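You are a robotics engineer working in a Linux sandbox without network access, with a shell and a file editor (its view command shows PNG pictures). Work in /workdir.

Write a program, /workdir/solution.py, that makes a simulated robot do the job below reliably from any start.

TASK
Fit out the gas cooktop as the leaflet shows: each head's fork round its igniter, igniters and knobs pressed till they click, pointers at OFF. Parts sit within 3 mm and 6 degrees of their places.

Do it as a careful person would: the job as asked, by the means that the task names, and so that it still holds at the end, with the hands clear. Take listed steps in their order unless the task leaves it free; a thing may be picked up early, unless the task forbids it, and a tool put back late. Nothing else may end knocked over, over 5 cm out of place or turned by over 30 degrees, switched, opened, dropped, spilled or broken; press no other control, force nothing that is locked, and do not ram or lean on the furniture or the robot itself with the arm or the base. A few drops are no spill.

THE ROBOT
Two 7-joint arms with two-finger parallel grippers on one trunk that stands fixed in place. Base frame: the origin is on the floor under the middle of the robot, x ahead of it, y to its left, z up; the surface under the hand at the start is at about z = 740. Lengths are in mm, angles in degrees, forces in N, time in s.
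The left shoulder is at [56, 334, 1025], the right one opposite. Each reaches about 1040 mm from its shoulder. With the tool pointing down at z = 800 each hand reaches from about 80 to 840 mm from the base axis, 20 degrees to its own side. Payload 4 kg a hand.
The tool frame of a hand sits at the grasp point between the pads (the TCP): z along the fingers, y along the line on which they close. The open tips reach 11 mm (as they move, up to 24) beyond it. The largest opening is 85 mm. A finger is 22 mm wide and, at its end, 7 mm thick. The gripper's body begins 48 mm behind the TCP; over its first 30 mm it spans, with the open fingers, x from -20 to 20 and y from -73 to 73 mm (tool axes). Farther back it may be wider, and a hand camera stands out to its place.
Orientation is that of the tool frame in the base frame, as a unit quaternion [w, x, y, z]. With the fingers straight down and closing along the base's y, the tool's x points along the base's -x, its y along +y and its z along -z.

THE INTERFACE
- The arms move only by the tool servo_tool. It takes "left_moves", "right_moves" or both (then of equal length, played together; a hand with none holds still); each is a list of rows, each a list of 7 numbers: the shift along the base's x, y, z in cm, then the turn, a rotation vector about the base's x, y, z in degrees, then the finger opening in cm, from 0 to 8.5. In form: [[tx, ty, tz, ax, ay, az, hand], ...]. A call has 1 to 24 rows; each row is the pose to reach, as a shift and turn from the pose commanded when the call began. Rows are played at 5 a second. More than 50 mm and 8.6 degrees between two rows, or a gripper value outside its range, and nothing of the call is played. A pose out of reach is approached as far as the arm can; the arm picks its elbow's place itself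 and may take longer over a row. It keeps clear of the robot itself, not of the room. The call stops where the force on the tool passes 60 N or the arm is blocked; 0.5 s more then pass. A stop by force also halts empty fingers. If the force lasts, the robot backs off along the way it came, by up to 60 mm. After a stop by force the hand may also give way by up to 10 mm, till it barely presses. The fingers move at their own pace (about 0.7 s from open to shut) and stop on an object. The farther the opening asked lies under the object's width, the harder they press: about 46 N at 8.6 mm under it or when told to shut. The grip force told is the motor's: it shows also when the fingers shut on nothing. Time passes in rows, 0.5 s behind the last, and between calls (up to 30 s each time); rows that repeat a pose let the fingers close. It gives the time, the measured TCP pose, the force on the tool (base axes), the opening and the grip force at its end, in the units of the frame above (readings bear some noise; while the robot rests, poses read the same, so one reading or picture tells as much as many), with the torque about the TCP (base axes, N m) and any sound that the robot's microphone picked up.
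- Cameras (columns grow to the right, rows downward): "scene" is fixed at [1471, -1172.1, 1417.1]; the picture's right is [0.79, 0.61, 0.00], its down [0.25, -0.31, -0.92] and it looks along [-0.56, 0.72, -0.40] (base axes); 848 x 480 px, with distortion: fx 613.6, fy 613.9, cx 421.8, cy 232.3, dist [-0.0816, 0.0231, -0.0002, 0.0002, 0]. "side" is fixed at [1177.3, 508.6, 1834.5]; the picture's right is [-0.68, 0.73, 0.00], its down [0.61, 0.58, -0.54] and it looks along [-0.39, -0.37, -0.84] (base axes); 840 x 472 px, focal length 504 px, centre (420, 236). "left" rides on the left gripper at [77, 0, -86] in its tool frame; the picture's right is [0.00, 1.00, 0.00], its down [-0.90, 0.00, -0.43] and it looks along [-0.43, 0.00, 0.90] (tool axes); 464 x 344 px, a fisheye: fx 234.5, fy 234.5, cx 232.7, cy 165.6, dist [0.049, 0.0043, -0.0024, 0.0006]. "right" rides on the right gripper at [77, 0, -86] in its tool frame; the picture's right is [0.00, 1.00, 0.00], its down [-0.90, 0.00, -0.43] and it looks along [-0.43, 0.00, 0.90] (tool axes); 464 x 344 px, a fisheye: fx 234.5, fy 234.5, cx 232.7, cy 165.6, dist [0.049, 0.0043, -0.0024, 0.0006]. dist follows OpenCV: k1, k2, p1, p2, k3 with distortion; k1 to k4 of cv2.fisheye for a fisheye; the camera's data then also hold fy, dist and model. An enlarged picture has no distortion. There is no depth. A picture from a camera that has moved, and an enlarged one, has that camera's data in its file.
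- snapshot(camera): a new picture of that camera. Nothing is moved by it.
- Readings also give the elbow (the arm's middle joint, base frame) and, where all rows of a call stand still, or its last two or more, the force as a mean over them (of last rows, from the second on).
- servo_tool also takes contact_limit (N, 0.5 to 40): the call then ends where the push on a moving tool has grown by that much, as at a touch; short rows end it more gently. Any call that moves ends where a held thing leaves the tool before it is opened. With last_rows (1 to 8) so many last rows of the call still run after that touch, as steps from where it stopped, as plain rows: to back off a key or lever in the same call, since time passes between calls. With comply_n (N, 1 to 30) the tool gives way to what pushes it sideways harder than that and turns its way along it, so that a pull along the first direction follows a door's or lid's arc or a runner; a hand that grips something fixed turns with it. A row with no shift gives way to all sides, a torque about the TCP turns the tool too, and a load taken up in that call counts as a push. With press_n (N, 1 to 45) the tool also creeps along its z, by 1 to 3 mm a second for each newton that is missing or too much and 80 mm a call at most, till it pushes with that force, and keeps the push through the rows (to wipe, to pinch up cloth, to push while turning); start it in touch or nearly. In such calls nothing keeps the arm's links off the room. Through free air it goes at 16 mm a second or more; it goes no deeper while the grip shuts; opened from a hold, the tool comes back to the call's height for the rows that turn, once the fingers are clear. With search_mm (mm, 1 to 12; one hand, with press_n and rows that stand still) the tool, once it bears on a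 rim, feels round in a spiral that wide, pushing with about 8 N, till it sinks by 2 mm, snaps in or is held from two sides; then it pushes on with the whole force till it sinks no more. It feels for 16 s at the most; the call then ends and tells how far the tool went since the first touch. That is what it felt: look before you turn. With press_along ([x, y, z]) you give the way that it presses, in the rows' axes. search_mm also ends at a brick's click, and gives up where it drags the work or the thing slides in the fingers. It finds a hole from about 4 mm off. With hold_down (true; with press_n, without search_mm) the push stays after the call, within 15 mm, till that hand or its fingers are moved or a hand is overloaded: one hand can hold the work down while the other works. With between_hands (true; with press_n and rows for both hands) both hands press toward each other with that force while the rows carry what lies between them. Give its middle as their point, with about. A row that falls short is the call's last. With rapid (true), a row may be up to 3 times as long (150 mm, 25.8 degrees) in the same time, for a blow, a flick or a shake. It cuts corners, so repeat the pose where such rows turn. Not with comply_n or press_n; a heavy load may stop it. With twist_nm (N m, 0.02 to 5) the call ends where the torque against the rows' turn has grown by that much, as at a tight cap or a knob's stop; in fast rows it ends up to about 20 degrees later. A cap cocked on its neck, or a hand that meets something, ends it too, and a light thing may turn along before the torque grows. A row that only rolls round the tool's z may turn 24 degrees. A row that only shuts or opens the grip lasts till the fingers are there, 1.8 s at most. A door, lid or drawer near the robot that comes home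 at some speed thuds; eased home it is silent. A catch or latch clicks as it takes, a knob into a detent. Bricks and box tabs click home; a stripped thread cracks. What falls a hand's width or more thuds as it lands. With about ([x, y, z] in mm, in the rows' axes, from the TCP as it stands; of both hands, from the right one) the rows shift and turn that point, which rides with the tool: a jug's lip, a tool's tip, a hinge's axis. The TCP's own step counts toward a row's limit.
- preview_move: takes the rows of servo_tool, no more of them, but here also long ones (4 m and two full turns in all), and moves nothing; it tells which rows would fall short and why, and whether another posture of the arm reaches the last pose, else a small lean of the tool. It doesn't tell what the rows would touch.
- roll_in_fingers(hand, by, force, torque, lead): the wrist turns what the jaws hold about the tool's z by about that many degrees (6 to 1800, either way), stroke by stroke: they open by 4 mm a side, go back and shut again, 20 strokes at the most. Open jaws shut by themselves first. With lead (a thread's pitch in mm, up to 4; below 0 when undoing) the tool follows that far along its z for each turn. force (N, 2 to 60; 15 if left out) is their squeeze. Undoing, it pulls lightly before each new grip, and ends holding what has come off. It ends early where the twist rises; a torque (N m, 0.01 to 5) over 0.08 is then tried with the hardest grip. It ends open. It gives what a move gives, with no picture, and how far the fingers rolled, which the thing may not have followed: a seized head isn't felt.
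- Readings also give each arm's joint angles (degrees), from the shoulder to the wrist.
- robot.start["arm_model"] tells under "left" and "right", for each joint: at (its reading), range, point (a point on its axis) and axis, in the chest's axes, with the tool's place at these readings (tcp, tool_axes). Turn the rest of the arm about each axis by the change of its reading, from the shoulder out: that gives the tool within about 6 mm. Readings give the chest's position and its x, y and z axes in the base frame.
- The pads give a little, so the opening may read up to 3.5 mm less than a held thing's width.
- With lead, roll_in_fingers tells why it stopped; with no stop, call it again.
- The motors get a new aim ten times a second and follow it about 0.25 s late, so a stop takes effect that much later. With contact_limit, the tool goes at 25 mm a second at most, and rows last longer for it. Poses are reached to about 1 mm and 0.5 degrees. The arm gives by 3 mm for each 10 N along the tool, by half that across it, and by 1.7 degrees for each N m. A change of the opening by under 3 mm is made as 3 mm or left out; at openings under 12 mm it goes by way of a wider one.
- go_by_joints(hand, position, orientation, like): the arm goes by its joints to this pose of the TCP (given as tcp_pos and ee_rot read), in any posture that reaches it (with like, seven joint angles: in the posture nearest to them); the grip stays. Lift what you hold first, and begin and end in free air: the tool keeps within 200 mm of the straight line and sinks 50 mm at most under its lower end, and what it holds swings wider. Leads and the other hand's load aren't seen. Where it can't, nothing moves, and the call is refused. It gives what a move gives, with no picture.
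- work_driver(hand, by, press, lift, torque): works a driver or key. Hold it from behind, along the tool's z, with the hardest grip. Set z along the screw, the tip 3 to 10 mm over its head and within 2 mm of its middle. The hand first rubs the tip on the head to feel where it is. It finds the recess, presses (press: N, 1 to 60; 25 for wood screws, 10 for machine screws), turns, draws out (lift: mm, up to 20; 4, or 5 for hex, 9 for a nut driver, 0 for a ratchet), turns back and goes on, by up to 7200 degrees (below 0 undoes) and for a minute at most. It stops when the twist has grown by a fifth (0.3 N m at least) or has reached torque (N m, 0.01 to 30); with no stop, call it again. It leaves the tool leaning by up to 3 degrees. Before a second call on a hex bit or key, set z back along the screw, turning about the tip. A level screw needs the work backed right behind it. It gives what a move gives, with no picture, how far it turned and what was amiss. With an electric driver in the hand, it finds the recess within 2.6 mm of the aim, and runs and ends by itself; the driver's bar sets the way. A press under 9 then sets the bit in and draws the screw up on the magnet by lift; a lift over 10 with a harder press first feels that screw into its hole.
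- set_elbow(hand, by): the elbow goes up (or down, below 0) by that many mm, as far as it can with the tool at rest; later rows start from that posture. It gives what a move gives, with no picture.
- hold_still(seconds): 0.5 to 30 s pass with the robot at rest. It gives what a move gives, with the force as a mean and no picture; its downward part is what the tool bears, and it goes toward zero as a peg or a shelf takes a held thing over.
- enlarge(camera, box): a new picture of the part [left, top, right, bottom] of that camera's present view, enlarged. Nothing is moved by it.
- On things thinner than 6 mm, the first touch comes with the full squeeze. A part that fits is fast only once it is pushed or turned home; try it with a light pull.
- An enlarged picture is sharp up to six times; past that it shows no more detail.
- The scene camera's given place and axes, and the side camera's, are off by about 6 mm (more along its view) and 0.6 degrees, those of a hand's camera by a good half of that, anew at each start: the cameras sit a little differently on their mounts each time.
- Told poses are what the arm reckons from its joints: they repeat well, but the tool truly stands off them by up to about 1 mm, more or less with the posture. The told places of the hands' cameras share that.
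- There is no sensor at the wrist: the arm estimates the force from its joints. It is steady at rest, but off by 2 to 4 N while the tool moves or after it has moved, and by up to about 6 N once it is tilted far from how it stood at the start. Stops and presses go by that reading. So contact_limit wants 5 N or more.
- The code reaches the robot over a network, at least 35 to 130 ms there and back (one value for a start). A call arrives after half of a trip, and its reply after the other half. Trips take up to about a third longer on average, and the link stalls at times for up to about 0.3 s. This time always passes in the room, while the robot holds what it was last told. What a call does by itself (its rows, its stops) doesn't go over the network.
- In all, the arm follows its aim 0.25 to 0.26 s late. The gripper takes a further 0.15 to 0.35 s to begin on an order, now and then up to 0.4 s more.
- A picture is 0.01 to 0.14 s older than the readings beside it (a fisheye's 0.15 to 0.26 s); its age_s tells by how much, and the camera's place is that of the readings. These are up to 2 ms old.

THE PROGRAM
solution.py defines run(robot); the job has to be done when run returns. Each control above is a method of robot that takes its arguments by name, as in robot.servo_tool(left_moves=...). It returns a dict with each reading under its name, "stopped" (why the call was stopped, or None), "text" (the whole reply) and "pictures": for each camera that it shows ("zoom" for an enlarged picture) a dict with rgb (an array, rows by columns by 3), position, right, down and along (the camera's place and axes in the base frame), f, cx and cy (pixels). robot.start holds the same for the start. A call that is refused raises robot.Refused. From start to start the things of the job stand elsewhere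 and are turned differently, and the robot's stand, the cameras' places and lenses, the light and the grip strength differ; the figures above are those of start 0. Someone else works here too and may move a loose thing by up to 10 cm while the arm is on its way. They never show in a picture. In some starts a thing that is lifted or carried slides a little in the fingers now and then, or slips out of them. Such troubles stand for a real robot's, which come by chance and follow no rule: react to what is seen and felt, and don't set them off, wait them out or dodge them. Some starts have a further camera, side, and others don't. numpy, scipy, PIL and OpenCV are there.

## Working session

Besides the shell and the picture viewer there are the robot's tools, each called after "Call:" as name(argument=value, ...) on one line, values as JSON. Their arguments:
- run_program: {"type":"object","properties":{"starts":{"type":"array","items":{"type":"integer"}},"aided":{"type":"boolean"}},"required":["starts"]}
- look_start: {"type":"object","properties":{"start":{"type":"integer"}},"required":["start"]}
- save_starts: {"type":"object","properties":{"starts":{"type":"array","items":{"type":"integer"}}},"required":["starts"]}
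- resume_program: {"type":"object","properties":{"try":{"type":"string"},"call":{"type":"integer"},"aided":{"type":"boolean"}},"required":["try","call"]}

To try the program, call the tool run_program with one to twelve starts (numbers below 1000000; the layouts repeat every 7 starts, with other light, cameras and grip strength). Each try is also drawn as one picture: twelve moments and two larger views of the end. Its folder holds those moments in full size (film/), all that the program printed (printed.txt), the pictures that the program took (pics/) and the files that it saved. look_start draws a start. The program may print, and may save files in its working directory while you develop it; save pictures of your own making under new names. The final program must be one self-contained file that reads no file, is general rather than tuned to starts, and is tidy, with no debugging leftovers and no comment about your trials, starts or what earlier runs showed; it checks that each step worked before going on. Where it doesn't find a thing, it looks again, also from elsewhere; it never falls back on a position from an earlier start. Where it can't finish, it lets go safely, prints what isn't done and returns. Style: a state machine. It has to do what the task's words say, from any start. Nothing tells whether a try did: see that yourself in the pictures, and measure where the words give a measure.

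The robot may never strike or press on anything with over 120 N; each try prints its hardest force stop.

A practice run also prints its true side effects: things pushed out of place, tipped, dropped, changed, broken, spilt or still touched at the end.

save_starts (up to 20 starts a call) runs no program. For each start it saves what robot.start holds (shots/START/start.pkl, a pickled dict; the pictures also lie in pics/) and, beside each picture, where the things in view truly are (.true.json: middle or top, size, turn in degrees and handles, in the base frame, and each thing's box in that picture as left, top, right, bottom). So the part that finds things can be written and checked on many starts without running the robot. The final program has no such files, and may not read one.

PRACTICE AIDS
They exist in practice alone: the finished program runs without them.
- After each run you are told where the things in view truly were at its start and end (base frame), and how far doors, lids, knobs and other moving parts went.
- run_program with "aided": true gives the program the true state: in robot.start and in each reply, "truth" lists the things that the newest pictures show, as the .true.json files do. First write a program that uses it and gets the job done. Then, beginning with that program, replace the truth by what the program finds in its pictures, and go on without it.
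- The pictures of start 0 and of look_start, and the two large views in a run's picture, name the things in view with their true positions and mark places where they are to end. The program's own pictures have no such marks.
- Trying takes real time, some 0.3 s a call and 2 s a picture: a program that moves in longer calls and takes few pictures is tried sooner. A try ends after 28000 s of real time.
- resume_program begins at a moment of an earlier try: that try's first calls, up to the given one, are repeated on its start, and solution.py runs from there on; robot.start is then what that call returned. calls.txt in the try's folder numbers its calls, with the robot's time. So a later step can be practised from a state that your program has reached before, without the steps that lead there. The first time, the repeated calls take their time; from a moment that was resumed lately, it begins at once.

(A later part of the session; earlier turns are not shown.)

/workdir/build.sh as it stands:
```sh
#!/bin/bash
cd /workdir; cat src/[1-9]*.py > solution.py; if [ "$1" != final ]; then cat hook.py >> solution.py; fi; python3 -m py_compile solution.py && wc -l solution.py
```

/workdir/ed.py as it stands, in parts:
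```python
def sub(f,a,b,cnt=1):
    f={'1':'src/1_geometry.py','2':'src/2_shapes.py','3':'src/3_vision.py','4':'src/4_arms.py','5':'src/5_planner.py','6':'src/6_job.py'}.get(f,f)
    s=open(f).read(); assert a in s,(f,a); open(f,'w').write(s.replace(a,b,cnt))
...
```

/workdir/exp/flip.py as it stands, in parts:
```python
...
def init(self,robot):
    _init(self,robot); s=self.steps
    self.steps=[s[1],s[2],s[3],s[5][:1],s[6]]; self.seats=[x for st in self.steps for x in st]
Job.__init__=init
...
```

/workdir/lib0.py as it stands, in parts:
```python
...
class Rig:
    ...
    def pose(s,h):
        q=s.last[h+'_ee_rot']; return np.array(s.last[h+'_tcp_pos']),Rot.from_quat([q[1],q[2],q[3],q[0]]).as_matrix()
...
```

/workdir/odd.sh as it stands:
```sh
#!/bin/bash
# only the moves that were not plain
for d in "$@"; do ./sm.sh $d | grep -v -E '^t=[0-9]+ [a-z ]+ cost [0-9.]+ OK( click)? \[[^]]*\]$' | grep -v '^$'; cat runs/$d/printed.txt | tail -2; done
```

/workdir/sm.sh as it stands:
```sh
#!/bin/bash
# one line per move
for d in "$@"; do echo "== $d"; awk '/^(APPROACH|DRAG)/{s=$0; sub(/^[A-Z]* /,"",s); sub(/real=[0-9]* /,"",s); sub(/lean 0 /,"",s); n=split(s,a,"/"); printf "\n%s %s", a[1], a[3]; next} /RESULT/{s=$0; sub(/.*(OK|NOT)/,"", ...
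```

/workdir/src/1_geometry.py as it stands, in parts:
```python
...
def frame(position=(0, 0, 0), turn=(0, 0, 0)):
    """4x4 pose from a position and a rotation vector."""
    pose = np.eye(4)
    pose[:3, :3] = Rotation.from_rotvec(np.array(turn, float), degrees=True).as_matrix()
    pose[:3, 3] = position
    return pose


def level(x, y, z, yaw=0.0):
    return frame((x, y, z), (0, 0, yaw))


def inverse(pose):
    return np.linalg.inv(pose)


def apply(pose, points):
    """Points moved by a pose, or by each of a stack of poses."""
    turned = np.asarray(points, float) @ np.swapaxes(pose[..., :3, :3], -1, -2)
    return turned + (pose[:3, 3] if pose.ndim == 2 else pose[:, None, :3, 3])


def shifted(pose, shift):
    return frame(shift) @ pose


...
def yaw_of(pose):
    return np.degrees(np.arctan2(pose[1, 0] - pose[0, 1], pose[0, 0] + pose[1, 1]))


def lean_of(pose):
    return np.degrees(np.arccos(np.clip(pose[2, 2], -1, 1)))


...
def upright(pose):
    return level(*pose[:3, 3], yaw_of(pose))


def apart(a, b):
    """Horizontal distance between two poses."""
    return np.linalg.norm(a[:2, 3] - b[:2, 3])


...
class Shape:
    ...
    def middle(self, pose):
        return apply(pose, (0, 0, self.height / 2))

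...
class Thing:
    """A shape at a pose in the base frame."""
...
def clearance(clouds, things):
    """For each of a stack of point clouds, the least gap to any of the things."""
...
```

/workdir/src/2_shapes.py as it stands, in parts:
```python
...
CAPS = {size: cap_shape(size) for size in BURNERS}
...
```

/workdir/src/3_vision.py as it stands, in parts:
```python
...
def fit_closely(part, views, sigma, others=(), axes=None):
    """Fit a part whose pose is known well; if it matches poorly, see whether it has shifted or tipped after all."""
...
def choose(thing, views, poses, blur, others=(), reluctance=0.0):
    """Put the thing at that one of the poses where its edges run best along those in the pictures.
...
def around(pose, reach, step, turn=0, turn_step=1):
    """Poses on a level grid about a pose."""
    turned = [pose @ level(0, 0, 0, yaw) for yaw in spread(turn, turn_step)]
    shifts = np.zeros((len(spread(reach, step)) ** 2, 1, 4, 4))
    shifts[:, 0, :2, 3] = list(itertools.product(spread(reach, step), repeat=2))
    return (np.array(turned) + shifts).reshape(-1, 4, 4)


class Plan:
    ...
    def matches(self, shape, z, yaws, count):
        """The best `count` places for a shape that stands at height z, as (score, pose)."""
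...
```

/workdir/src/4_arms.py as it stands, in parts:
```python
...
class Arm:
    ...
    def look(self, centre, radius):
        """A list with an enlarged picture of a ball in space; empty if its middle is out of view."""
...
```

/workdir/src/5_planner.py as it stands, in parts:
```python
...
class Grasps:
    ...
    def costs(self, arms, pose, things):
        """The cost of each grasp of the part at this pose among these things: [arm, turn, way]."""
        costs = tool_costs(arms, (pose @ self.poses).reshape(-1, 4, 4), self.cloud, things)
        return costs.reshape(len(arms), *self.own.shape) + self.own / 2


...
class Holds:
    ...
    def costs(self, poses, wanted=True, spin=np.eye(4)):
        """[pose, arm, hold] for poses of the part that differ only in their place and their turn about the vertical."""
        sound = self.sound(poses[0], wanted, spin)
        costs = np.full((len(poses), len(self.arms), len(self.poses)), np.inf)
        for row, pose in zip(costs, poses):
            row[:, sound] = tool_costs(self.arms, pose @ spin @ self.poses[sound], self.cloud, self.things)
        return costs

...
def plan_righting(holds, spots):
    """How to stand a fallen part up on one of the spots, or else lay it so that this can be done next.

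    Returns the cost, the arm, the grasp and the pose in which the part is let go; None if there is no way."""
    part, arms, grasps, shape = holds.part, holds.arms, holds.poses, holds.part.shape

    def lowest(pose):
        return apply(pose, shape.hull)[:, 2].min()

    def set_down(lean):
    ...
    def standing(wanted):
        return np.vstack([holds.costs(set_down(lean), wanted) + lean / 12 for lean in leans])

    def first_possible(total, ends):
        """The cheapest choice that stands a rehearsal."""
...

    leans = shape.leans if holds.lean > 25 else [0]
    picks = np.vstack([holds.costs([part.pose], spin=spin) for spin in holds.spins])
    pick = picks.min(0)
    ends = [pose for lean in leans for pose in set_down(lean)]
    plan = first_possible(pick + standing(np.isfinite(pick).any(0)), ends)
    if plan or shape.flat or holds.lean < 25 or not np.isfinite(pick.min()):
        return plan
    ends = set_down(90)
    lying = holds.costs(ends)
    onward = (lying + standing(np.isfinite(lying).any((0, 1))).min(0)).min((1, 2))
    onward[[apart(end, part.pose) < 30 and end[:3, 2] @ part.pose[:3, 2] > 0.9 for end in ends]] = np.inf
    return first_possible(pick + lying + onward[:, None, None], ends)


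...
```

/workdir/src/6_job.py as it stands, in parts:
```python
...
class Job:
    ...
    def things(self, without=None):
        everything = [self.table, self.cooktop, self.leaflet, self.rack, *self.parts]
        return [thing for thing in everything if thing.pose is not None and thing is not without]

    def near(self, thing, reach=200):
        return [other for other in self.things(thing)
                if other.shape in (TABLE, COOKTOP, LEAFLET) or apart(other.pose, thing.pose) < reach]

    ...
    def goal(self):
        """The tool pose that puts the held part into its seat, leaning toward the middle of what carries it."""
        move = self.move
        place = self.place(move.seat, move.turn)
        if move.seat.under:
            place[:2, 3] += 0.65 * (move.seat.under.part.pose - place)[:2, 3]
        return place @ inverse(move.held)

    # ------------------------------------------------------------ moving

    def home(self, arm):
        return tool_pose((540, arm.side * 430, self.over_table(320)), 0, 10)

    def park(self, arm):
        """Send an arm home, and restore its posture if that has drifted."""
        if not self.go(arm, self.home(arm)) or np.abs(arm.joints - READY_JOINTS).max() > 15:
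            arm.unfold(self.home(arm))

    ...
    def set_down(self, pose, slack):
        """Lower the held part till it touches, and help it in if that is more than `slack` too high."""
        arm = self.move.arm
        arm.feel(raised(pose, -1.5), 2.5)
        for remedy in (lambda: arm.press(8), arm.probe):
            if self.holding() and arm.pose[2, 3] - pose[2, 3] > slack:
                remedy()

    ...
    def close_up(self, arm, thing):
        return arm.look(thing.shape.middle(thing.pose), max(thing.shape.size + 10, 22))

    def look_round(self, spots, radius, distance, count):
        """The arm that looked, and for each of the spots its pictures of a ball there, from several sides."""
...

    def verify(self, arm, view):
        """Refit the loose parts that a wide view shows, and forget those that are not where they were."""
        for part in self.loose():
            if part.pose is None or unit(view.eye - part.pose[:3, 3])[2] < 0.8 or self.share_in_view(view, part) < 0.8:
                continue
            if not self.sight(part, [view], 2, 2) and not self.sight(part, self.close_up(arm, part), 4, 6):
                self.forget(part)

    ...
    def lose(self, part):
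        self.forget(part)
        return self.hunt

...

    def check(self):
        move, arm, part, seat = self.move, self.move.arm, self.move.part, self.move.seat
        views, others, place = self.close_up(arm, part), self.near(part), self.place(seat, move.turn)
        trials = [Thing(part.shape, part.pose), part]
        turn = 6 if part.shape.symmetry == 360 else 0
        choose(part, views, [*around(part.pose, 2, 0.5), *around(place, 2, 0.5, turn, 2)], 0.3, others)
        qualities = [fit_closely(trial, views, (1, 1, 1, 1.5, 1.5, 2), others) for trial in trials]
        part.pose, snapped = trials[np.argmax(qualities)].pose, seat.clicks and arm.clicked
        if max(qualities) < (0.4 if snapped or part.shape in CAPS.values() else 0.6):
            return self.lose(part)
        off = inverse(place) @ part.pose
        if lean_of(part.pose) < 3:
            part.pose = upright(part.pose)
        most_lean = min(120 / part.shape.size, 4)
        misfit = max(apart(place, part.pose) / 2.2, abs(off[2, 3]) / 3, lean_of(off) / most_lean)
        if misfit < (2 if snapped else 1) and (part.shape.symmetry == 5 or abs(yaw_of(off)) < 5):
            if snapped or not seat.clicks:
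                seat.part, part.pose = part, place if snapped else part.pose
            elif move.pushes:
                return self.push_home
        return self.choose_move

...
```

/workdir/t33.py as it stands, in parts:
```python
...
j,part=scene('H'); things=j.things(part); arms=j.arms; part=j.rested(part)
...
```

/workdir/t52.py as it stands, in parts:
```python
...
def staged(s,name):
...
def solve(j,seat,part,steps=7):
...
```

```bash
cd /workdir && nproc && (for k in 0 1 2 3; do timeout 560 python3 t52.py $((k*6)) $((k*6+6)) small_knob,large_knob,medium_knob 180 > /tmp/k$k.txt 2>&1 & done; wait); cat /tmp/k[0-3].txt | cut -c1-230
```

```text
2
0 OK  knob [447. 237. 752.]: [l c8 h70 t-30>h-62 t60 L90 @646,146] [l c4 h-62 t-10>h-62 t55 L25 @720,-133] 43s
1 OK  knob [829. 287. 752.]: drag[ 0. 14.] drag[ 0. 14.] clear(knob) [l c8 h-10 t60>h-30 t-30 L90 @606,336] [l c5 h-30 t30>h60 t-35 L25 @598,347] 112s
2 OK  knob [ 630. -157.  798.]: [r c9 h-30 t-20>h30 t70 L90 @725,-196] [r c5 h30 t0>h60 t65 L25 @725,-70] 45s
3 OK  knob [826.   8. 798.]: [l c8 h10 t60>h55 t-30 L90 @654,335] [l c4 h55 t50>h-5 t-15 L25 @652,325] 45s
4 OK  knob [ 661. -157.  798.]: [r c9 h-50 t-20>h34 t70 L90 @761,-186] [r c5 h34 t10>h34 t75 L25 @767,-182] 20s
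5 OK  knob [557. 275. 752.]: [l c8 h10 t-30>h-1 t60 L90 @724,426] [l c4 h-1 t0>h-61 t65 L25 @747,-64] 16s
6 OK  knob [594. 291. 752.]: [l c7 h30 t-30>h-56 t60 L90 @665,154] [l c4 h-56 t-10>h-56 t55 L25 @755,-51] 44s
7 OK  knob [ 725. -116.  798.]: [r c7 h50 t70>h28 t-20 L90 @597,-337] [r c5 h28 t30>h-2 t-35 L25 @491,-339] 41s
8 OK  knob [763. 371. 752.]: [l c10 h110 t-30>h-30 t60 L90 @634,168] [l c3 h-30 t-10>h-60 t55 L25 @722,-103] 34s
9 OK  knob [528. 165. 798.]: [l c7 h-30 t-30>h-60 t60 L90 @650,151] [l c4 h-60 t-10>h-60 t55 L25 @725,-60] 40s
10 OK  knob [ 662. -134.  798.]: [r c8 h90 t60>h25 t-30 L90 @601,-327] [r c5 h25 t30>h-5 t-35 L25 @495,-324] 50s
11 OK  knob [452. 234. 752.]: [l c8 h50 t-30>h-56 t60 L90 @662,155] [l c4 h-56 t-10>h-56 t55 L25 @752,-50] 44s
12 OK  knob [514. 304. 752.]: [l c8 h-10 t-30>h-1 t60 L90 @724,426] [l c4 h-1 t0>h-61 t65 L25 @747,-64] 39s
13 OK  knob [850. -80. 798.]: [l c16 h-10 t60>h64 t-30 L90 @677,155] [l c4 h-116 t-30>h-56 t60 L0 @758,-56] 39s
14 OK  knob [611. 116. 798.]: [l c8 h50 t-30>h-62 t60 L90 @646,146] [l c4 h-62 t-10>h-62 t55 L25 @720,-133] 40s
15 OK  knob [458. 256. 752.]: [l c8 h70 t-30>h-30 t60 L90 @634,168] [l c3 h-30 t-10>h-60 t55 L25 @722,-103] 34s
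16 OK  knob [583. 319. 752.]: [l c7 h10 t-30>h-60 t60 L90 @650,151] [l c4 h-60 t-10>h-60 t55 L25 @725,-60] 56s
17 OK  knob [591. 325. 752.]: [l c7 h30 t-30>h-35 t60 L90 @671,148] [l c4 h-35 t0>h-65 t65 L25 @735,-130] 44s
18 OK  knob [474. 337. 752.]: [l c7 h-30 t-30>h-56 t60 L90 @662,155] [l c4 h-56 t-10>h-56 t55 L25 @752,-50] 41s
19 OK  knob [465. 248. 752.]: [l c8 h50 t-30>h-1 t60 L90 @724,426] [l c4 h-1 t0>h-61 t65 L25 @747,-64] 38s
20 OK  knob [654. 240. 752.]: [l c9 h90 t-30>h-56 t60 L90 @665,154] [l c4 h-56 t-10>h-56 t55 L25 @755,-51] 37s
21 OK  knob [833. 255. 752.]: [l c7 h-30 t70>h-32 t-20 L90 @619,310] [l c5 h-32 t30>h-2 t-35 L25 @514,320] 38s
22 OK  knob [708. 319. 752.]: [l c8 h-70 t60>h-30 t-30 L90 @606,336] [l c5 h-30 t30>h60 t-35 L25 @598,347] 48s
23 OK  knob [487. 236. 752.]: [l c10 h70 t-20>h-30 t70 L90 @645,146] [l c4 h-30 t-10>h-60 t55 L25 @725,-60] 51s
```

```bash
cd /workdir && cat ed.py && cat > e70.py <<'E'
from ed import *
sub(5,'''    ends = set_down(90)
    lying = holds.costs(ends)
    onward = (lying + standing(np.isfinite(lying).any((0, 1))).min(0)).min((1, 2))
    onward[[apart(end, part.pose) < 30 and end[:3, 2] @ part.pose[:3, 2] > 0.9 for end in ends]] = np.inf
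    return first_possible(pick + lying + onward[:, None, None], ends)
''','''    later = None
    for lean in (90, 180):
        ends = set_down(lean)
        lying = holds.costs(ends)
        later = standing(np.isfinite(lying).any((0, 1))) if later is None else later
        later = lying + (lying + later.min(0)).min((1, 2), keepdims=True)
        later[[apart(end, part.pose) < 30 and end[:3, 2] @ part.pose[:3, 2] > 0.9 for end in ends]] = np.inf
        plan = first_possible(pick + later, ends)
        if plan or holds.lean < 155:
            break
    return plan
''')
sub(5,'or else lay it so that this can be done next.','or else lay it so that this can be done later.')
sub(6,'''    def check(self):
        move, arm, part, seat = self.move, self.move.arm, self.move.part, self.move.seat
        views, others, place = self.close_up(arm, part), self.near(part), self.place(seat, move.turn)
        trials = [Thing(part.shape, part.pose), part]
        turn = 6 if part.shape.symmetry == 360 else 0
        choose(part, views, [*around(part.pose, 2, 0.5), *around(place, 2, 0.5, turn, 2)], 0.3, others)
        qualities = [fit_closely(trial, views, (1, 1, 1, 1.5, 1.5, 2), others) for trial in trials]
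        part.pose, snapped = trials[np.argmax(qualities)].pose, seat.clicks and arm.clicked
        if max(qualities) < (0.4 if snapped or part.shape in CAPS.values() else 0.6):
            return self.lose(part)
        off = inverse(place) @ part.pose
        if lean_of(part.pose) < 3:
            part.pose = upright(part.pose)
        most_lean = min(120 / part.shape.size, 4)
        misfit = max(apart(place, part.pose) / 2.2, abs(off[2, 3]) / 3, lean_of(off) / most_lean)
        if misfit < (2 if snapped else 1) and (part.shape.symmetry == 5 or abs(yaw_of(off)) < 5):
            if snapped or not seat.clicks:
                seat.part, part.pose = part, place if snapped else part.pose
''','''    def check(self):
        """See whether the part sits right. A cap shows poorly against its burner, so it gets a second look."""
        move, arm, part, seat = self.move, self.move.arm, self.move.part, self.move.seat
        released, snapped, is_cap = part.pose, seat.clicks and arm.clicked, part.shape in CAPS.values()
        least, leeway = 0.4 if snapped or is_cap else 0.6, 2 if snapped else 1
        seen = self.see_placed(self.close_up(arm, part)) >= least
        if is_cap and seat in self.seats and not (seen and self.sits_right(leeway)):
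            part.pose = released
            _, (views,) = self.look_round([part.shape.middle(released)], part.shape.size + 28, 190, 3)
            seen = self.see_placed(views) >= least
        if not seen:
            return self.lose(part)
        right = self.sits_right(leeway)
        if lean_of(part.pose) < 3:
            part.pose = upright(part.pose)
        if right:
            if snapped or not seat.clicks:
                seat.part, part.pose = part, self.place(seat, move.turn) if snapped else part.pose
''')
sub(6,'''    def verify(self, arm, view):
''','''    def see_placed(self, views):
        """Refit the part that was just let go, and return how well it matches."""
        part, place = self.move.part, self.place(self.move.seat, self.move.turn)
        trials, others = [Thing(part.shape, part.pose), part], self.near(part)
        turn = 6 if part.shape.symmetry == 360 else 0
        choose(part, views, [*around(part.pose, 2, 0.5), *around(place, 2, 0.5, turn, 2)], 0.3, others)
        qualities = [fit_closely(trial, views, (1, 1, 1, 1.5, 1.5, 2), others) for trial in trials]
        part.pose = trials[np.argmax(qualities)].pose
        return max(qualities)

    def verify(self, arm, view):
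''')
sub(6,'''    # ------------------------------------------------------------ moving
''','''    def sits_right(self, leeway):
        """Whether the part of the present move is in its seat; leeway widens the limits on its place and lean."""
        part, place = self.move.part, self.place(self.move.seat, self.move.turn)
        off, most_lean = inverse(place) @ part.pose, min(120 / part.shape.size, 4)
        misfit = max(apart(place, part.pose) / 2.2, abs(off[2, 3]) / 3, lean_of(off) / most_lean)
        return misfit < leeway and (part.shape.symmetry == 5 or abs(yaw_of(off)) < 5)

    # ------------------------------------------------------------ moving
''')
E
python3 e70.py && ./build.sh && grep -n "def check" -A28 src/6*.py
cat > t63.py <<'E'
import sys; B=sys.argv[1:]; sys.argv=['x']
from t52 import *
import t52
for seed in range(int(B[0]),int(B[1])):
    t52.rng=r=np.random.default_rng(seed); j,seat,part=staged(seed%7,'small knob'); sh=part.shape; others=j.things(part)
    while 1:
        xy=np.array([r.uniform(810,940),r.uniform(240,450)])
        P=level(0,0,0,r.uniform(0,360))@frame(turn=(0,180,0)); P=shifted(P,np.r_[xy-sh.middle(P)[:2],740-apply(P,sh.hull)[:,2].min()])
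        if clearance(apply(P,sh.hull)[None]+[0,0,.5],others)[0]>0: part.pose=P; break
    print(seed,end=' '); solve(j,seat,part)
E
(for k in 0 1; do timeout 540 python3 t63.py $((k*8)) $((k*8+8)) > /tmp/k$k.txt 2>&1 & done; wait); cat /tmp/k[01].txt | cut -c1-250
```

```text
def sub(f,a,b,cnt=1):
    f={'1':'src/1_geometry.py','2':'src/2_shapes.py','3':'src/3_vision.py','4':'src/4_arms.py','5':'src/5_planner.py','6':'src/6_job.py'}.get(f,f)
    s=open(f).read(); assert a in s,(f,a); open(f,'w').write(s.replace(a,b,cnt))
def between(f,a,b,new):
    f={'1':'src/1_geometry.py','2':'src/2_shapes.py','3':'src/3_vision.py','4':'src/4_arms.py','5':'src/5_planner.py','6':'src/6_job.py'}.get(f,f)
    s=open(f).read(); i=s.index(a); j=s.index(b,i); open(f,'w').write(s[:i]+new+s[j:])
0 OK  knob [929. 367. 752.]: [l c7 h-10 t70>h-32 t-20 L90 @619,310] [l c5 h-32 t30>h-2 t-35 L25 @514,320] 20s
1 OK  knob [829. 439. 752.]: clear(knob) drag[-14.   0.] drag[-14.   0.] [l c9 h30 t70>h-30 t-20 L90 @606,336] [l c5 h-30 t30>h60 t-35 L25 @598,347] 65s
2 OK  knob [916. 259. 752.]: [l c6 h-30 t70>h-30 t-20 L90 @617,314] [l c5 h-30 t30>h-0 t-35 L25 @511,320] 17s
3 OK  knob [914. 362. 752.]: [l c7 h-30 t70>h-35 t-20 L90 @657,318] [l c4 h-35 t40>h55 t-25 L25 @650,329] 21s
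4 OK  knob [937. 257. 752.]: drag[ 0. 14.] [l c7 h-30 t70>h-26 t-20 L90 @617,316] [l c5 h-26 t30>h4 t-35 L25 @512,314] 30s
5 OK  knob [877. 300. 752.]: [l c7 h-30 t60>h-31 t-30 L90 @545,313] [l c5 h-31 t30>h-1 t-35 L25 @540,320] 24s
6 OK  knob [858. 319. 752.]: [l c8 h-30 t60>h94 t-30 L90 @700,449] [l c5 h-86 t-30>h34 t60 L0 @789,333] 22s
7 OK  knob [911. 287. 752.]: [l c6 h-30 t70>h-32 t-20 L90 @619,310] [l c5 h-32 t30>h-2 t-35 L25 @514,320] 26s
8 BAD knob [851. 406. 752.]: drag[-14.   0.] drag[-14.   0.] clear(knob) drag[-14.   0.] drag[-14.   0.] drag[-14.   0.] [l c8 h30 t70>h-30 t-20 L90 @606,336] 94s
9 OK  knob [888. 403. 752.]: [l c7 h-30 t60>h-30 t-30 L90 @617,314] [l c5 h-30 t30>h-0 t-35 L25 @511,320] 20s
10 OK  knob [918. 271. 752.]: [l c7 h-30 t70>h-35 t-20 L90 @657,318] [l c4 h-35 t40>h55 t-25 L25 @650,329] 20s
11 OK  knob [931. 255. 752.]: drag[ 0. 14.] [l c9 h-30 t60>h94 t-30 L90 @697,450] [l c5 h-86 t-30>h34 t60 L0 @786,334] 22s
12 OK  knob [835. 278. 752.]: [l c7 h-30 t60>h-31 t-30 L90 @545,313] [l c5 h-31 t30>h-1 t-35 L25 @540,320] 25s
13 OK  knob [915. 295. 752.]: [l c8 h-30 t70>h-56 t-20 L90 @616,310] [l c4 h-56 t40>h-26 t-25 L25 @514,311] 23s
14 OK  knob [901. 421. 752.]: [l c7 h-10 t60>h-32 t-30 L90 @619,310] [l c5 h-32 t30>h-2 t-35 L25 @514,320] 19s
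15 OK  knob [829. 391. 752.]: drag[-14.   0.] clear(knob) drag[-14.   0.] [l c7 h-50 t60>h-30 t-30 L90 @606,336] [l c5 h-30 t30>h60 t-35 L25 @598,347] 59sTraceback (most recent call last):
  File "/workdir/e70.py", line 2, in <module>
    sub(5,'''    ends = set_down(90)
    ~~~^^^^^^^^^^^^^^^^^^^^^^^^^^^^^
        lying = holds.costs(ends)
        ^^^^^^^^^^^^^^^^^^^^^^^^^
    ...<13 lines>...
        return plan
        ^^^^^^^^^^^
    ''')
    ^^^^
  File "/workdir/ed.py", line 3, in sub
    s=open(f).read(); assert a in s,(f,a); open(f,'w').write(s.replace(a,b,cnt))
      ~~~~^^^
OSError: [Errno 9] Bad file descriptor
```

```bash
cd /workdir && diff -r src old/src_027 && sed -i -e "s/^sub(5,/sub('5',/" -e "s/^sub(6,/sub('6',/" e70.py && python3 e70.py && ./build.sh && grep -n "def check" -A24 src/6*.py
(for k in 0 1; do timeout 540 python3 t63.py $((k*8)) $((k*8+8)) > /tmp/k$k.txt 2>&1 & done; wait); cat /tmp/k[01].txt | cut -c1-250
```

```text
2062 solution.py
612:    def check(self):
613-        """See whether the part sits right. A cap shows poorly against its burner, so it gets a second look."""
614-        move, arm, part, seat = self.move, self.move.arm, self.move.part, self.move.seat
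615-        released, snapped, is_cap = part.pose, seat.clicks and arm.clicked, part.shape in CAPS.values()
616-        least, leeway = 0.4 if snapped or is_cap else 0.6, 2 if snapped else 1
617-        seen = self.see_placed(self.close_up(arm, part)) >= least
618-        if is_cap and seat in self.seats and not (seen and self.sits_right(leeway)):
619-            part.pose = released
620-            _, (views,) = self.look_round([part.shape.middle(released)], part.shape.size + 28, 190, 3)
621-            seen = self.see_placed(views) >= least
622-        if not seen:
623-            return self.lose(part)
624-        right = self.sits_right(leeway)
625-        if lean_of(part.pose) < 3:
626-            part.pose = upright(part.pose)
627-        if right:
628-            if snapped or not seat.clicks:
629-                seat.part, part.pose = part, self.place(seat, move.turn) if snapped else part.pose
630-            elif move.pushes:
631-                return self.push_home
632-        return self.choose_move
633-
634-    def push_home(self):
635-        """Press a part that has not clicked yet with the finger tips, which can push harder than the grip."""
636-        move, arm, part = self.move, self.move.arm, self.move.part
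0 OK  knob [929. 367. 752.]: [l c7 h-10 t70>h-32 t-20 L90 @619,310] [l c5 h-32 t30>h-2 t-35 L25 @514,320] 20s
1 OK  knob [829. 439. 752.]: [l c7 h10 t20>h-60 t20 L180 @717,-43] [l c8 h-50 t60>h60 t-30 L90 @651,173] [l c5 h-120 t-30>h-60 t60 L0 @725,-108] 43s
2 OK  knob [916. 259. 752.]: [l c6 h-30 t70>h-30 t-20 L90 @617,314] [l c5 h-30 t30>h-0 t-35 L25 @511,320] 21s
3 OK  knob [914. 362. 752.]: [l c7 h-30 t70>h-35 t-20 L90 @657,318] [l c4 h-35 t40>h55 t-25 L25 @650,329] 21s
4 OK  knob [937. 257. 752.]: [l c11 h10 t40>h4 t40 L180 @817,25] [l c8 h-50 t60>h-116 t-30 L90 @663,134] [l c4 h64 t-30>h-56 t60 L0 @755,-55] 41s
5 OK  knob [877. 300. 752.]: [l c7 h-30 t60>h-31 t-30 L90 @545,313] [l c5 h-31 t30>h-1 t-35 L25 @540,320] 23s
6 OK  knob [858. 319. 752.]: [l c8 h-30 t60>h94 t-30 L90 @700,449] [l c5 h-86 t-30>h34 t60 L0 @789,333] 24s
7 OK  knob [911. 287. 752.]: [l c6 h-30 t70>h-32 t-20 L90 @619,310] [l c5 h-32 t30>h-2 t-35 L25 @514,320] 23s
8 OK  knob [851. 406. 752.]: [l c7 h10 t20>h-30 t20 L180 @775,342] [l c13 h130 t-30>h-30 t60 L90 @634,168] [l c3 h-30 t-10>h-60 t55 L25 @722,-103] 38s
9 OK  knob [888. 403. 752.]: [l c7 h-30 t60>h-30 t-30 L90 @617,314] [l c5 h-30 t30>h-0 t-35 L25 @511,320] 23s
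10 OK  knob [918. 271. 752.]: [l c7 h-30 t70>h-35 t-20 L90 @657,318] [l c4 h-35 t40>h55 t-25 L25 @650,329] 22s
11 OK  knob [931. 255. 752.]: drag[ 0. 14.] [l c9 h-30 t60>h94 t-30 L90 @697,450] [l c5 h-86 t-30>h34 t60 L0 @786,334] 26s
12 OK  knob [835. 278. 752.]: [l c7 h-30 t60>h-31 t-30 L90 @545,313] [l c5 h-31 t30>h-1 t-35 L25 @540,320] 21s
13 OK  knob [915. 295. 752.]: [l c8 h-30 t70>h-56 t-20 L90 @616,310] [l c4 h-56 t40>h-26 t-25 L25 @514,311] 23s
14 OK  knob [901. 421. 752.]: [l c7 h-10 t60>h-32 t-30 L90 @619,310] [l c5 h-32 t30>h-2 t-35 L25 @514,320] 23s
15 OK  knob [829. 391. 752.]: [l c7 h10 t20>h-60 t20 L180 @717,-43] [l c8 h-50 t60>h60 t-30 L90 @651,173] [l c5 h-120 t-30>h-60 t60 L0 @725,-108] 43s
```

```bash
cd /workdir && sed -e 's/self.steps=\[s\[1\],s\[2\],s\[3\],s\[5\]\[:1\],s\[6\]\]/self.steps=[s[4]]/' exp/flip.py > exp/flipknob.py && cat >> exp/flipknob.py <<'E'
_moved=set()
def _skip(holds,lean):
    if lean==90 and holds.lean>155 and id(holds.part.shape)*0+len(_done) not in _moved:
        _moved.add(len(_done)); return True
E
cat src/[1-9]*.py hook.py exp/flipknob.py | sed -e 's/        plan = first_possible(pick + later, ends)/        plan = None if _skip(holds, lean) else first_possible(pick + later, ends)/' > solution.py && python3 -m py_compile solution.py && grep -c _skip solution.py
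```

```text
2
```

Call:
run_program(starts=[302,304], aided=false)

```text
start 302: the program ran to its end; ended at 590 s after 314 calls; force stops 0; side effects: none; picture: runs/029_start302/film.png
truly, at the start (base frame, mm): gas cooktop middle [655.0, 12.0, 772.0], turned 90.0 degrees; large burner head middle [805.0, -306.0, 746.0], turned 78.0 degrees; large burner cap middle [412.0, -279.0, 746.0], turned 80.0 degrees; pan grate middle [769.0, -488.0, 766.0], turned 79.0 degrees; medium burner head middle [682.0, -275.0, 746.0], turned 87.0 degrees; medium burner cap middle [608.0, 322.0, 746.0], turned 74.0 degrees; pan grate middle [478.0, -460.0, 766.0], turned 98.0 degrees; small burner head middle [581.0, -260.0, 746.0], turned 95.0 degrees; small burner cap middle [514.0, 290.0, 746.0], turned 106.0 degrees; pan grate middle [450.0, 458.0, 766.0], turned 90.0 degrees; flame ring middle [693.0, 380.0, 747.0], turned 97.0 degrees; wok ring middle [664.0, 495.0, 752.0], turned 85.0 degrees; igniter middle [785.0, 275.0, 763.0], turned 90.0 degrees; burner knob middle [909.0, 331.0, 752.0], turned 88.0 degrees; igniter middle [740.0, 275.0, 763.0], turned 90.0 degrees; burner knob middle [786.0, 337.0, 752.0], turned 92.0 degrees
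truly, at the end (base frame, mm): gas cooktop middle [655.0, 12.0, 772.0], turned 90.0 degrees; large burner head middle [805.0, -306.0, 746.0], turned 78.0 degrees; large burner cap middle [412.0, -279.0, 746.0], turned 80.0 degrees; pan grate middle [769.0, -488.0, 766.0], turned 79.0 degrees; medium burner head middle [682.0, -275.0, 746.0], turned 87.0 degrees; medium burner cap middle [608.0, 322.0, 746.0], turned 74.0 degrees; pan grate middle [478.0, -460.0, 766.0], turned 98.0 degrees; small burner head middle [581.0, -260.0, 746.0], turned 95.0 degrees; small burner cap middle [514.0, 290.0, 746.0], turned 106.0 degrees; pan grate middle [450.0, 458.0, 766.0], turned 90.0 degrees; flame ring middle [693.0, 380.0, 747.0], turned 97.0 degrees; wok ring middle [664.0, 495.0, 752.0], turned 85.0 degrees; igniter middle [785.0, 275.0, 763.0], turned 90.0 degrees; burner knob middle [815.0, -95.0, 803.0], turned 90.0 degrees; igniter middle [740.0, 275.0, 763.0], turned 90.0 degrees; burner knob middle [815.0, -157.0, 803.0], turned 89.0 degrees
The cooktop is fitted out.

start 304: the program ran to its end; ended at 975 s after 478 calls; force stops 0; side effects: none; picture: runs/029_start304/film.png
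truly, at the start (base frame, mm): gas cooktop middle [678.0, -9.0, 772.0], turned 85.0 degrees; large burner head middle [776.0, -307.0, 746.0], turned 95.0 degrees; large burner cap middle [468.0, -312.0, 746.0], turned 65.0 degrees; pan grate middle [748.0, -468.0, 766.0], turned 80.0 degrees; medium burner head middle [680.0, -287.0, 746.0], turned 91.0 degrees; medium burner cap middle [608.0, 303.0, 746.0], turned 84.0 degrees; pan grate middle [468.0, -485.0, 766.0], turned 95.0 degrees; small burner head middle [592.0, -313.0, 746.0], turned 106.0 degrees; small burner cap middle [501.0, 280.0, 746.0], turned 79.0 degrees; pan grate middle [493.0, 461.0, 766.0], turned 75.0 degrees; flame ring middle [666.0, 394.0, 747.0], turned 79.0 degrees; wok ring middle [693.0, 551.0, 752.0], turned 88.0 degrees; igniter middle [785.0, 275.0, 763.0], turned 90.0 degrees; burner knob middle [808.0, 335.0, 752.0], turned 63.0 degrees; igniter middle [740.0, 275.0, 763.0], turned 90.0 degrees; burner knob middle [884.0, 367.0, 752.0], turned 77.0 degrees
truly, at the end (base frame, mm): gas cooktop middle [678.0, -9.0, 772.0], turned 85.0 degrees; large burner head middle [776.0, -307.0, 746.0], turned 95.0 degrees; large burner cap middle [468.0, -312.0, 746.0], turned 65.0 degrees; pan grate middle [748.0, -468.0, 766.0], turned 80.0 degrees; medium burner head middle [680.0, -287.0, 746.0], turned 91.0 degrees; medium burner cap middle [608.0, 303.0, 746.0], turned 84.0 degrees; pan grate middle [468.0, -485.0, 766.0], turned 95.0 degrees; small burner head middle [592.0, -313.0, 746.0], turned 106.0 degrees; small burner cap middle [501.0, 280.0, 746.0], turned 79.0 degrees; pan grate middle [493.0, 461.0, 766.0], turned 75.0 degrees; flame ring middle [666.0, 394.0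, 747.0], turned 79.0 degrees; wok ring middle [693.0, 551.0, 752.0], turned 88.0 degrees; igniter middle [785.0, 275.0, 763.0], turned 90.0 degrees; burner knob middle [829.0, -129.0, 803.0], turned 86.0 degrees; igniter middle [740.0, 275.0, 763.0], turned 90.0 degrees; burner knob middle [834.0, -67.0, 803.0], turned 83.0 degrees
The cooktop is fitted out.
```

```bash
cd /workdir && for s in 302 304; do echo == $s; grep -E "^(APPROACH|DRAG|FLIP|PUT_BACK|PUSH)|RESULT|FORGET|INSPECT|REFUSED|thud" runs/029_start$s/log.txt | cut -c1-130; done; ./build.sh
```

```text
== 302
FLIP knob False
APPROACH t=79 real=81 small knob / knob / left lean 0 cost 1.7
   RESULT small knob NOT  [-0.   0.3  0.3  0.2  0. ]
PUSH_HOME t=115 real=111
   RESULT small knob OK click [0. 0. 0. 0. 0.]
FLIP knob False
APPROACH t=130 real=122 medium knob / knob / left lean 0 cost 4.3
   RESULT medium knob OK click [0. 0. 0. 0. 0.]
APPROACH t=165 real=153 relay / knob / left lean 0 cost 4.7
   RESULT relay OK  [ 0.3 -0.   1.3 -0.1  0. ]
FLIP knob True
APPROACH t=194 real=178 handover / knob / right lean 0 cost 1.0
   RESULT relay OK  [ 1.9  0.6 -1.5  0.6  0.7]
APPROACH t=275 real=263 relay / knob / left lean 179 cost 7.6
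   RESULT relay OK  [ 0.8  0.2 -1.8 -0.3  0.1]
APPROACH t=317 real=299 relay / knob / left lean 180 cost 7.4
   RESULT relay NOT  [-1.3  2.8  0.5 -4.   1.4]
APPROACH t=360 real=328 relay / knob / left lean 91 cost 3.4
PUT_BACK t=380 real=343
   FORGET knob [635. 167. 803. 145.  91.]
   INSPECT0 knob [642. 154. 807.] v [92, 93, 94] True [631.5 159.7 803.9 -23.3  89.6] 
APPROACH t=430 real=416 relay / knob / left lean 90 cost 3.3
   FORGET knob [ 724. -103.  794.  -54.   26.]
   INSPECT1 knob [ 724. -101.  798.] v [109, 110, 111] True [ 722.6 -106.   787.4  146.1    2.8] 
APPROACH t=521 real=502 large knob / knob / right lean 3 cost 1.4
   RESULT large knob NOT  [-0.3  0.2  1.3  0.5  0. ]
PUSH_HOME t=568 real=536
   RESULT large knob OK click [0. 0. 0. 0. 0.]
== 304
FLIP knob False
APPROACH t=75 real=78 small knob / knob / left lean 0 cost 3.2
   RESULT small knob NOT  [ 0.2 -0.6  0.4  0.2  0. ]
PUSH_HOME t=110 real=108
   RESULT small knob OK click [ 0.  0.  0. -0.  0.]
APPROACH t=129 real=123 relay / knob / left lean 0 cost 5.3
PUT_BACK t=143 real=132
   FORGET knob [807. 331. 820.  63.   0.]
   INSPECT0 knob [811. 360. 754.] v [53, 54, 55] True [813.2 359.3 740.6  61.4   0.3] 
APPROACH t=181 real=184 relay / knob / left lean 0 cost 5.8
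   FORGET knob [813. 359. 741.  61.   0.]
   INSPECT1 knob [869. 325. 754.] v [66, 67, 68] True [869.8 325.9 739.1  69.3   0.7] 
APPROACH t=234 real=247 relay / knob / left lean 1 cost 6.1
   RESULT relay OK  [ 0.2 -0.8  1.  -0.3  0. ]
FLIP knob True
APPROACH t=275 real=275 handover / knob / right lean 0 cost 1.0
   RESULT relay OK  [ 0.2  0.6  0.1 -3.4  1.2]
APPROACH t=358 real=354 relay / knob / right lean 179 cost 9.1
   RESULT relay OK  [ 0.6 -0.5 -0.   0.2  1.4]
APPROACH t=407 real=395 relay / knob / left lean 179 cost 9.1
   RESULT relay OK  [ 0.6 -0.2 -1.4  0.7  0.7]
APPROACH t=461 real=436 relay / knob / left lean 90 cost 4.2
   RESULT relay OK  [-0.8 -0.7 -0.3  0.5  0.1]
APPROACH t=512 real=469 medium knob / knob / right lean 0 cost 5.0
   RESULT medium knob OK click [0. 0. 0. 0. 0.]
APPROACH t=563 real=509 relay / knob / left lean 0 cost 5.8
   RESULT relay OK  [-0.4 -0.4  0.6 -0.   0. ]
FLIP knob True
APPROACH t=604 real=536 handover / knob / right lean 0 cost 1.0
   RESULT relay OK  [-0.  -1.3 -0.2  1.5  0.5]
APPROACH t=685 real=616 relay / knob / right lean 180 cost 9.3
   RESULT relay OK  [ 0.6 -0.9 -0.3 -0.1  0.1]
APPROACH t=730 real=653 relay / knob / left lean 180 cost 8.3
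APPROACH t=754 real=675 relay / knob / left lean 180 cost 8.3
   RESULT relay OK  [ 0.3 -1.1 -1.3  0.1  0.2]
APPROACH t=801 real=712 relay / knob / left lean 90 cost 4.4
   FORGET knob [ 737. -129.  793.  -48.   25.]
   INSPECT2 knob [ 735. -130.  799.] v [142, 143, 144] True [ 739.4 -129.3  785.   -46.     0.7] 
APPROACH t=887 real=787 relay / knob / right lean 1 cost 5.9
   RESULT relay OK  [ 1.  -0.2  0.7  0.1  0. ]
APPROACH t=930 real=813 large knob / knob / right lean 0 cost 0.9
   RESULT large knob OK click [-0.  0.  0. -0.  0.]
2062 solution.py
```

Call:
run_program(starts=[308,311], aided=false)

```text
start 308: the program ran to its end; ended at 842 s after 525 calls; force stops 0; side effects: none; picture: runs/030_start308/film.png
truly, at the start (base frame, mm): gas cooktop middle [657.0, -15.0, 772.0], turned 88.0 degrees; large burner head middle [782.0, -295.0, 746.0], turned 94.0 degrees; large burner cap middle [490.0, -304.0, 746.0], turned 82.0 degrees; pan grate middle [820.0, -466.0, 766.0], turned 65.0 degrees; medium burner head middle [683.0, -296.0, 746.0], turned 101.0 degrees; medium burner cap middle [635.0, 284.0, 746.0], turned 75.0 degrees; pan grate middle [552.0, -503.0, 766.0], turned 100.0 degrees; small burner head middle [577.0, -328.0, 746.0], turned 95.0 degrees; small burner cap middle [484.0, 268.0, 746.0], turned 57.0 degrees; pan grate middle [510.0, 477.0, 766.0], turned 102.0 degrees; flame ring middle [725.0, 337.0, 747.0], turned 86.0 degrees; wok ring middle [696.0, 563.0, 752.0], turned 89.0 degrees; igniter middle [785.0, 275.0, 763.0], turned 90.0 degrees; burner knob middle [868.0, 309.0, 752.0], turned 93.0 degrees; igniter middle [740.0, 275.0, 763.0], turned 90.0 degrees; burner knob middle [903.0, 394.0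, 752.0], turned 86.0 degrees
truly, at the end (base frame, mm): gas cooktop middle [657.0, -15.0, 772.0], turned 88.0 degrees; large burner head middle [570.0, -117.0, 800.0], turned 89.0 degrees; large burner cap middle [579.0, -118.0, 815.0], turned 25.0 degrees; pan grate middle [579.0, -118.0, 812.0], turned 88.0 degrees; medium burner head middle [541.0, 94.0, 800.0], turned 89.0 degrees; medium burner cap middle [549.0, 93.0, 807.0], turned 52.0 degrees; pan grate middle [550.0, 94.0, 812.0], turned 88.0 degrees; small burner head middle [741.0, 87.0, 801.0], turned 90.0 degrees; small burner cap middle [750.0, 87.0, 808.0], turned 89.0 degrees; pan grate middle [750.0, 87.0, 812.0], turned 88.0 degrees; flame ring middle [579.0, -118.0, 807.0], turned 94.0 degrees; wok ring middle [579.0, -118.0, 844.0], turned -2.0 degrees; igniter middle [717.0, 88.0, 804.0], turned 75.0 degrees; burner knob middle [811.0, -190.0, 803.0], turned 84.0 degrees; igniter middle [536.0, -116.0, 804.0], turned 55.0 degrees; burner knob middle [813.0, -128.0, 803.0], turned 89.0 degrees
The cooktop is fitted out.

start 311: the program ran to its end; ended at 967 s after 567 calls; force stops 0; side effects: none; picture: runs/030_start311/film.png
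truly, at the start (base frame, mm): gas cooktop middle [678.0, -9.0, 772.0], turned 85.0 degrees; large burner head middle [776.0, -307.0, 746.0], turned 95.0 degrees; large burner cap middle [468.0, -312.0, 746.0], turned 65.0 degrees; pan grate middle [748.0, -468.0, 766.0], turned 80.0 degrees; medium burner head middle [680.0, -287.0, 746.0], turned 91.0 degrees; medium burner cap middle [608.0, 303.0, 746.0], turned 84.0 degrees; pan grate middle [468.0, -485.0, 766.0], turned 95.0 degrees; small burner head middle [592.0, -313.0, 746.0], turned 106.0 degrees; small burner cap middle [501.0, 280.0, 746.0], turned 79.0 degrees; pan grate middle [493.0, 461.0, 766.0], turned 75.0 degrees; flame ring middle [666.0, 394.0, 747.0], turned 79.0 degrees; wok ring middle [693.0, 551.0, 752.0], turned 88.0 degrees; igniter middle [785.0, 275.0, 763.0], turned 90.0 degrees; burner knob middle [808.0, 335.0, 752.0], turned 63.0 degrees; igniter middle [740.0, 275.0, 763.0], turned 90.0 degrees; burner knob middle [884.0, 367.0, 752.0], turned 77.0 degrees
truly, at the end (base frame, mm): gas cooktop middle [678.0, -9.0, 772.0], turned 85.0 degrees; large burner head middle [586.0, -107.0, 800.0], turned 86.0 degrees; large burner cap middle [595.0, -107.0, 815.0], turned 60.0 degrees; pan grate middle [576.0, 105.0, 812.0], turned 86.0 degrees; medium burner head middle [569.0, 106.0, 800.0], turned 85.0 degrees; medium burner cap middle [577.0, 106.0, 807.0], turned 59.0 degrees; pan grate middle [594.0, -107.0, 812.0], turned 85.0 degrees; small burner head middle [768.0, 90.0, 800.0], turned 85.0 degrees; small burner cap middle [776.0, 90.0, 807.0], turned 119.0 degrees; pan grate middle [776.0, 88.0, 812.0], turned 85.0 degrees; flame ring middle [595.0, -107.0, 807.0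], turned 30.0 degrees; wok ring middle [594.0, -108.0, 844.0], turned -5.0 degrees; igniter middle [743.0, 91.0, 804.0], turned 77.0 degrees; burner knob middle [824.0, -191.0, 803.0], turned 85.0 degrees; igniter middle [539.0, 108.0, 804.0], turned 72.0 degrees; burner knob middle [834.0, -67.0, 803.0], turned 88.0 degrees
The cooktop is fitted out.
```

```bash
cd /workdir && for s in 308 311; do echo == $s; awk '/^APPROACH/{c=($0~/cap/); if(c)print} /^CHECK/{p=c} /^(CHOOSE|HUNT|APPROACH)/{p=0} p&&/fit|RESULT|FORGET/' runs/030_start$s/log.txt | tr -s ' ' | cut -c1-110; ./odd.sh 030_start$s | grep -v -e "PUSH OK click" -e ^REPORT -e "^The cooktop"; done; grep -E "^APPROACH|RESULT" runs/030_start308/log.txt | grep -A1 knob | cut -c1-100
```

```text
== 308
APPROACH t=301 real=266 medium cap / medium cap / left lean 0 cost 0.8
 fit116 medium cap v[90] q0.41 [549.8 92.6 802. 68.2 0.7] 
 fit117 medium cap v[90] q0.58 [547.7 92.8 799.4 68.2 5.4] 
 fit118 medium cap v[90] q0.35 [550.8 91.1 801.2 68.4 0.3] 
 fit119 medium cap v[90] q0.55 [550.2 91.5 805. 68.4 3.6] 
 fit120 medium cap v[91, 92, 93] q0.29 [549.4 92.5 800.8 68.2 1.1] 
 fit121 medium cap v[91, 92, 93] q0.45 [548.6 94.9 798.6 68.1 8.3] 
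 fit122 medium cap v[91, 92, 93] q0.59 [548.9 94.7 800.5 68.4 0.1] 
 fit123 medium cap v[91, 92, 93] q0.56 [549.1 95.6 799.2 68.4 4.9] 
 RESULT medium cap OK [ 2.1 0.6 -0.3 0. 0. ]
APPROACH t=343 real=299 small cap / small cap / left lean 0 cost 2.2
 fit130 small cap v[100] q0.35 [749.2 86.6 801.4 123.2 2.4] 
 fit131 small cap v[100] q0.56 [747.3 86.5 800. 123.1 8.9] 
 fit132 small cap v[100] q0.56 [748.5 86.1 801.3 123.4 1.3] 
 fit133 small cap v[100] q0.48 [747.5 86.3 800.3 123.4 7.3] 
 fit134 small cap v[101, 102, 103] q0.60 [748.8 86.4 802.2 123.2 0.3] 
 fit135 small cap v[101, 102, 103] q0.91 [748.2 86.3 802. 123.2 2.1] 
 fit136 small cap v[101, 102, 103] q0.91 [748.3 86.3 802. 123.2 1.7] 
 RESULT small cap OK [-0. 0.5 0.8 -0.2 0. ]
APPROACH t=386 real=333 large cap / large cap / right lean 0 cost 2.3
 fit144 large cap v[110] q0.50 [ 579.1 -117.2 808.3 33.4 2.2] 
 fit145 large cap v[110] q0.65 [ 578.9 -116.2 806.8 33.4 4.7] 
 fit146 large cap v[110] q0.73 [ 579.7 -116.4 808.6 33.4 0.3] 
 fit147 large cap v[110] q0.65 [ 578.8 -115.8 806.1 33.4 5.6] 
 RESULT large cap OK [ 0.2 -0.9 -0.5 -0. 0. ]
== 030_start308
t=419 small knob left cost 1.9 PUT_BACK FORGET(knob) insp+
t=474 relay left lean 1 cost 9.2 OK [-0.8 -0.8 0.3 -0.1 0. ]
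== 311
APPROACH t=300 real=277 medium cap / medium cap / left lean 0 cost 0.8
 fit113 medium cap v[89] q0.72 [576.9 106.2 800.4 65.4 2.1] 
 fit114 medium cap v[89] q0.70 [576.1 106.7 799.4 65.4 6. ] 
 fit115 medium cap v[89] q0.75 [576.8 106.2 800.3 65.4 1.4] 
 fit116 medium cap v[89] q0.72 [576.2 106.6 799.3 65.4 5.7] 
 RESULT medium cap OK [ 0.6 -0.3 -0.6 0.1 0. ]
APPROACH t=328 real=302 large cap / large cap / right lean 0 cost 1.7
 fit123 large cap v[96] q0.33 [ 594.6 -106.7 809. 85.4 1. ] 
 fit124 large cap v[96] q0.71 [ 596.3 -107.3 808.5 85.4 3.9] 
 fit125 large cap v[96] q0.81 [ 597. -107.3 809.9 85.4 0.6] 
 RESULT large cap OK [-0.4 -0.7 -0.1 -0. 0. ]
APPROACH t=359 real=326 small cap / small cap / left lean 0 cost 2.4
 fit132 small cap v[103] q0.69 [775.4 90.3 800.8 130.2 1.9] 
 fit133 small cap v[103] q0.67 [775. 90.4 800.4 130.2 4.1] 
 fit134 small cap v[103] q0.70 [775.4 90.3 800.8 130.2 1.4] 
 fit135 small cap v[103] q0.67 [775.1 90.4 800.4 130.2 3.9] 
 RESULT small cap OK [ 0.5 -0.7 -0. -0.1 0. ]
== 030_start311
t=559 medium knob right cost 3.3 SLIP heldF PUT_BACK FORGET(knob) insp+
t=704 medium grate right cost 0.5 SLIP heldF PUT_BACK FORGET(grate) insp+
t=860 wok ring left cost 0.2 SLIP heldF PUT_BACK FORGET(wok) insp+
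APPROACH t=419 real=361 small knob / knob / left lean 0 cost 1.9
APPROACH t=474 real=423 relay / knob / left lean 1 cost 9.2
   RESULT relay OK  [-0.8 -0.8  0.3 -0.1  0. ]
APPROACH t=516 real=454 large knob / knob / right lean 0 cost 0.3
   RESULT large knob NOT  [-0.   0.5 -0.1 -0.6  0. ]
   RESULT large knob OK click [ 0.  0.  0. -0.  0.]
APPROACH t=583 real=543 small knob / knob / left lean 0 cost 2.8
   RESULT small knob NOT  [ 0.1 -0.2  1.8  0.3  0. ]
   RESULT small knob OK click [0. 0. 0. 0. 0.]
APPROACH t=639 real=606 medium knob / knob / left lean 0 cost 5.2
   RESULT medium knob NOT  [ 0.1  0.   1.8 -0.   0. ]
   RESULT medium knob OK click [ 0.  0.  0. -0.  0.]
APPROACH t=691 real=671 large grate / grate / right lean 0 cost 0.3
```

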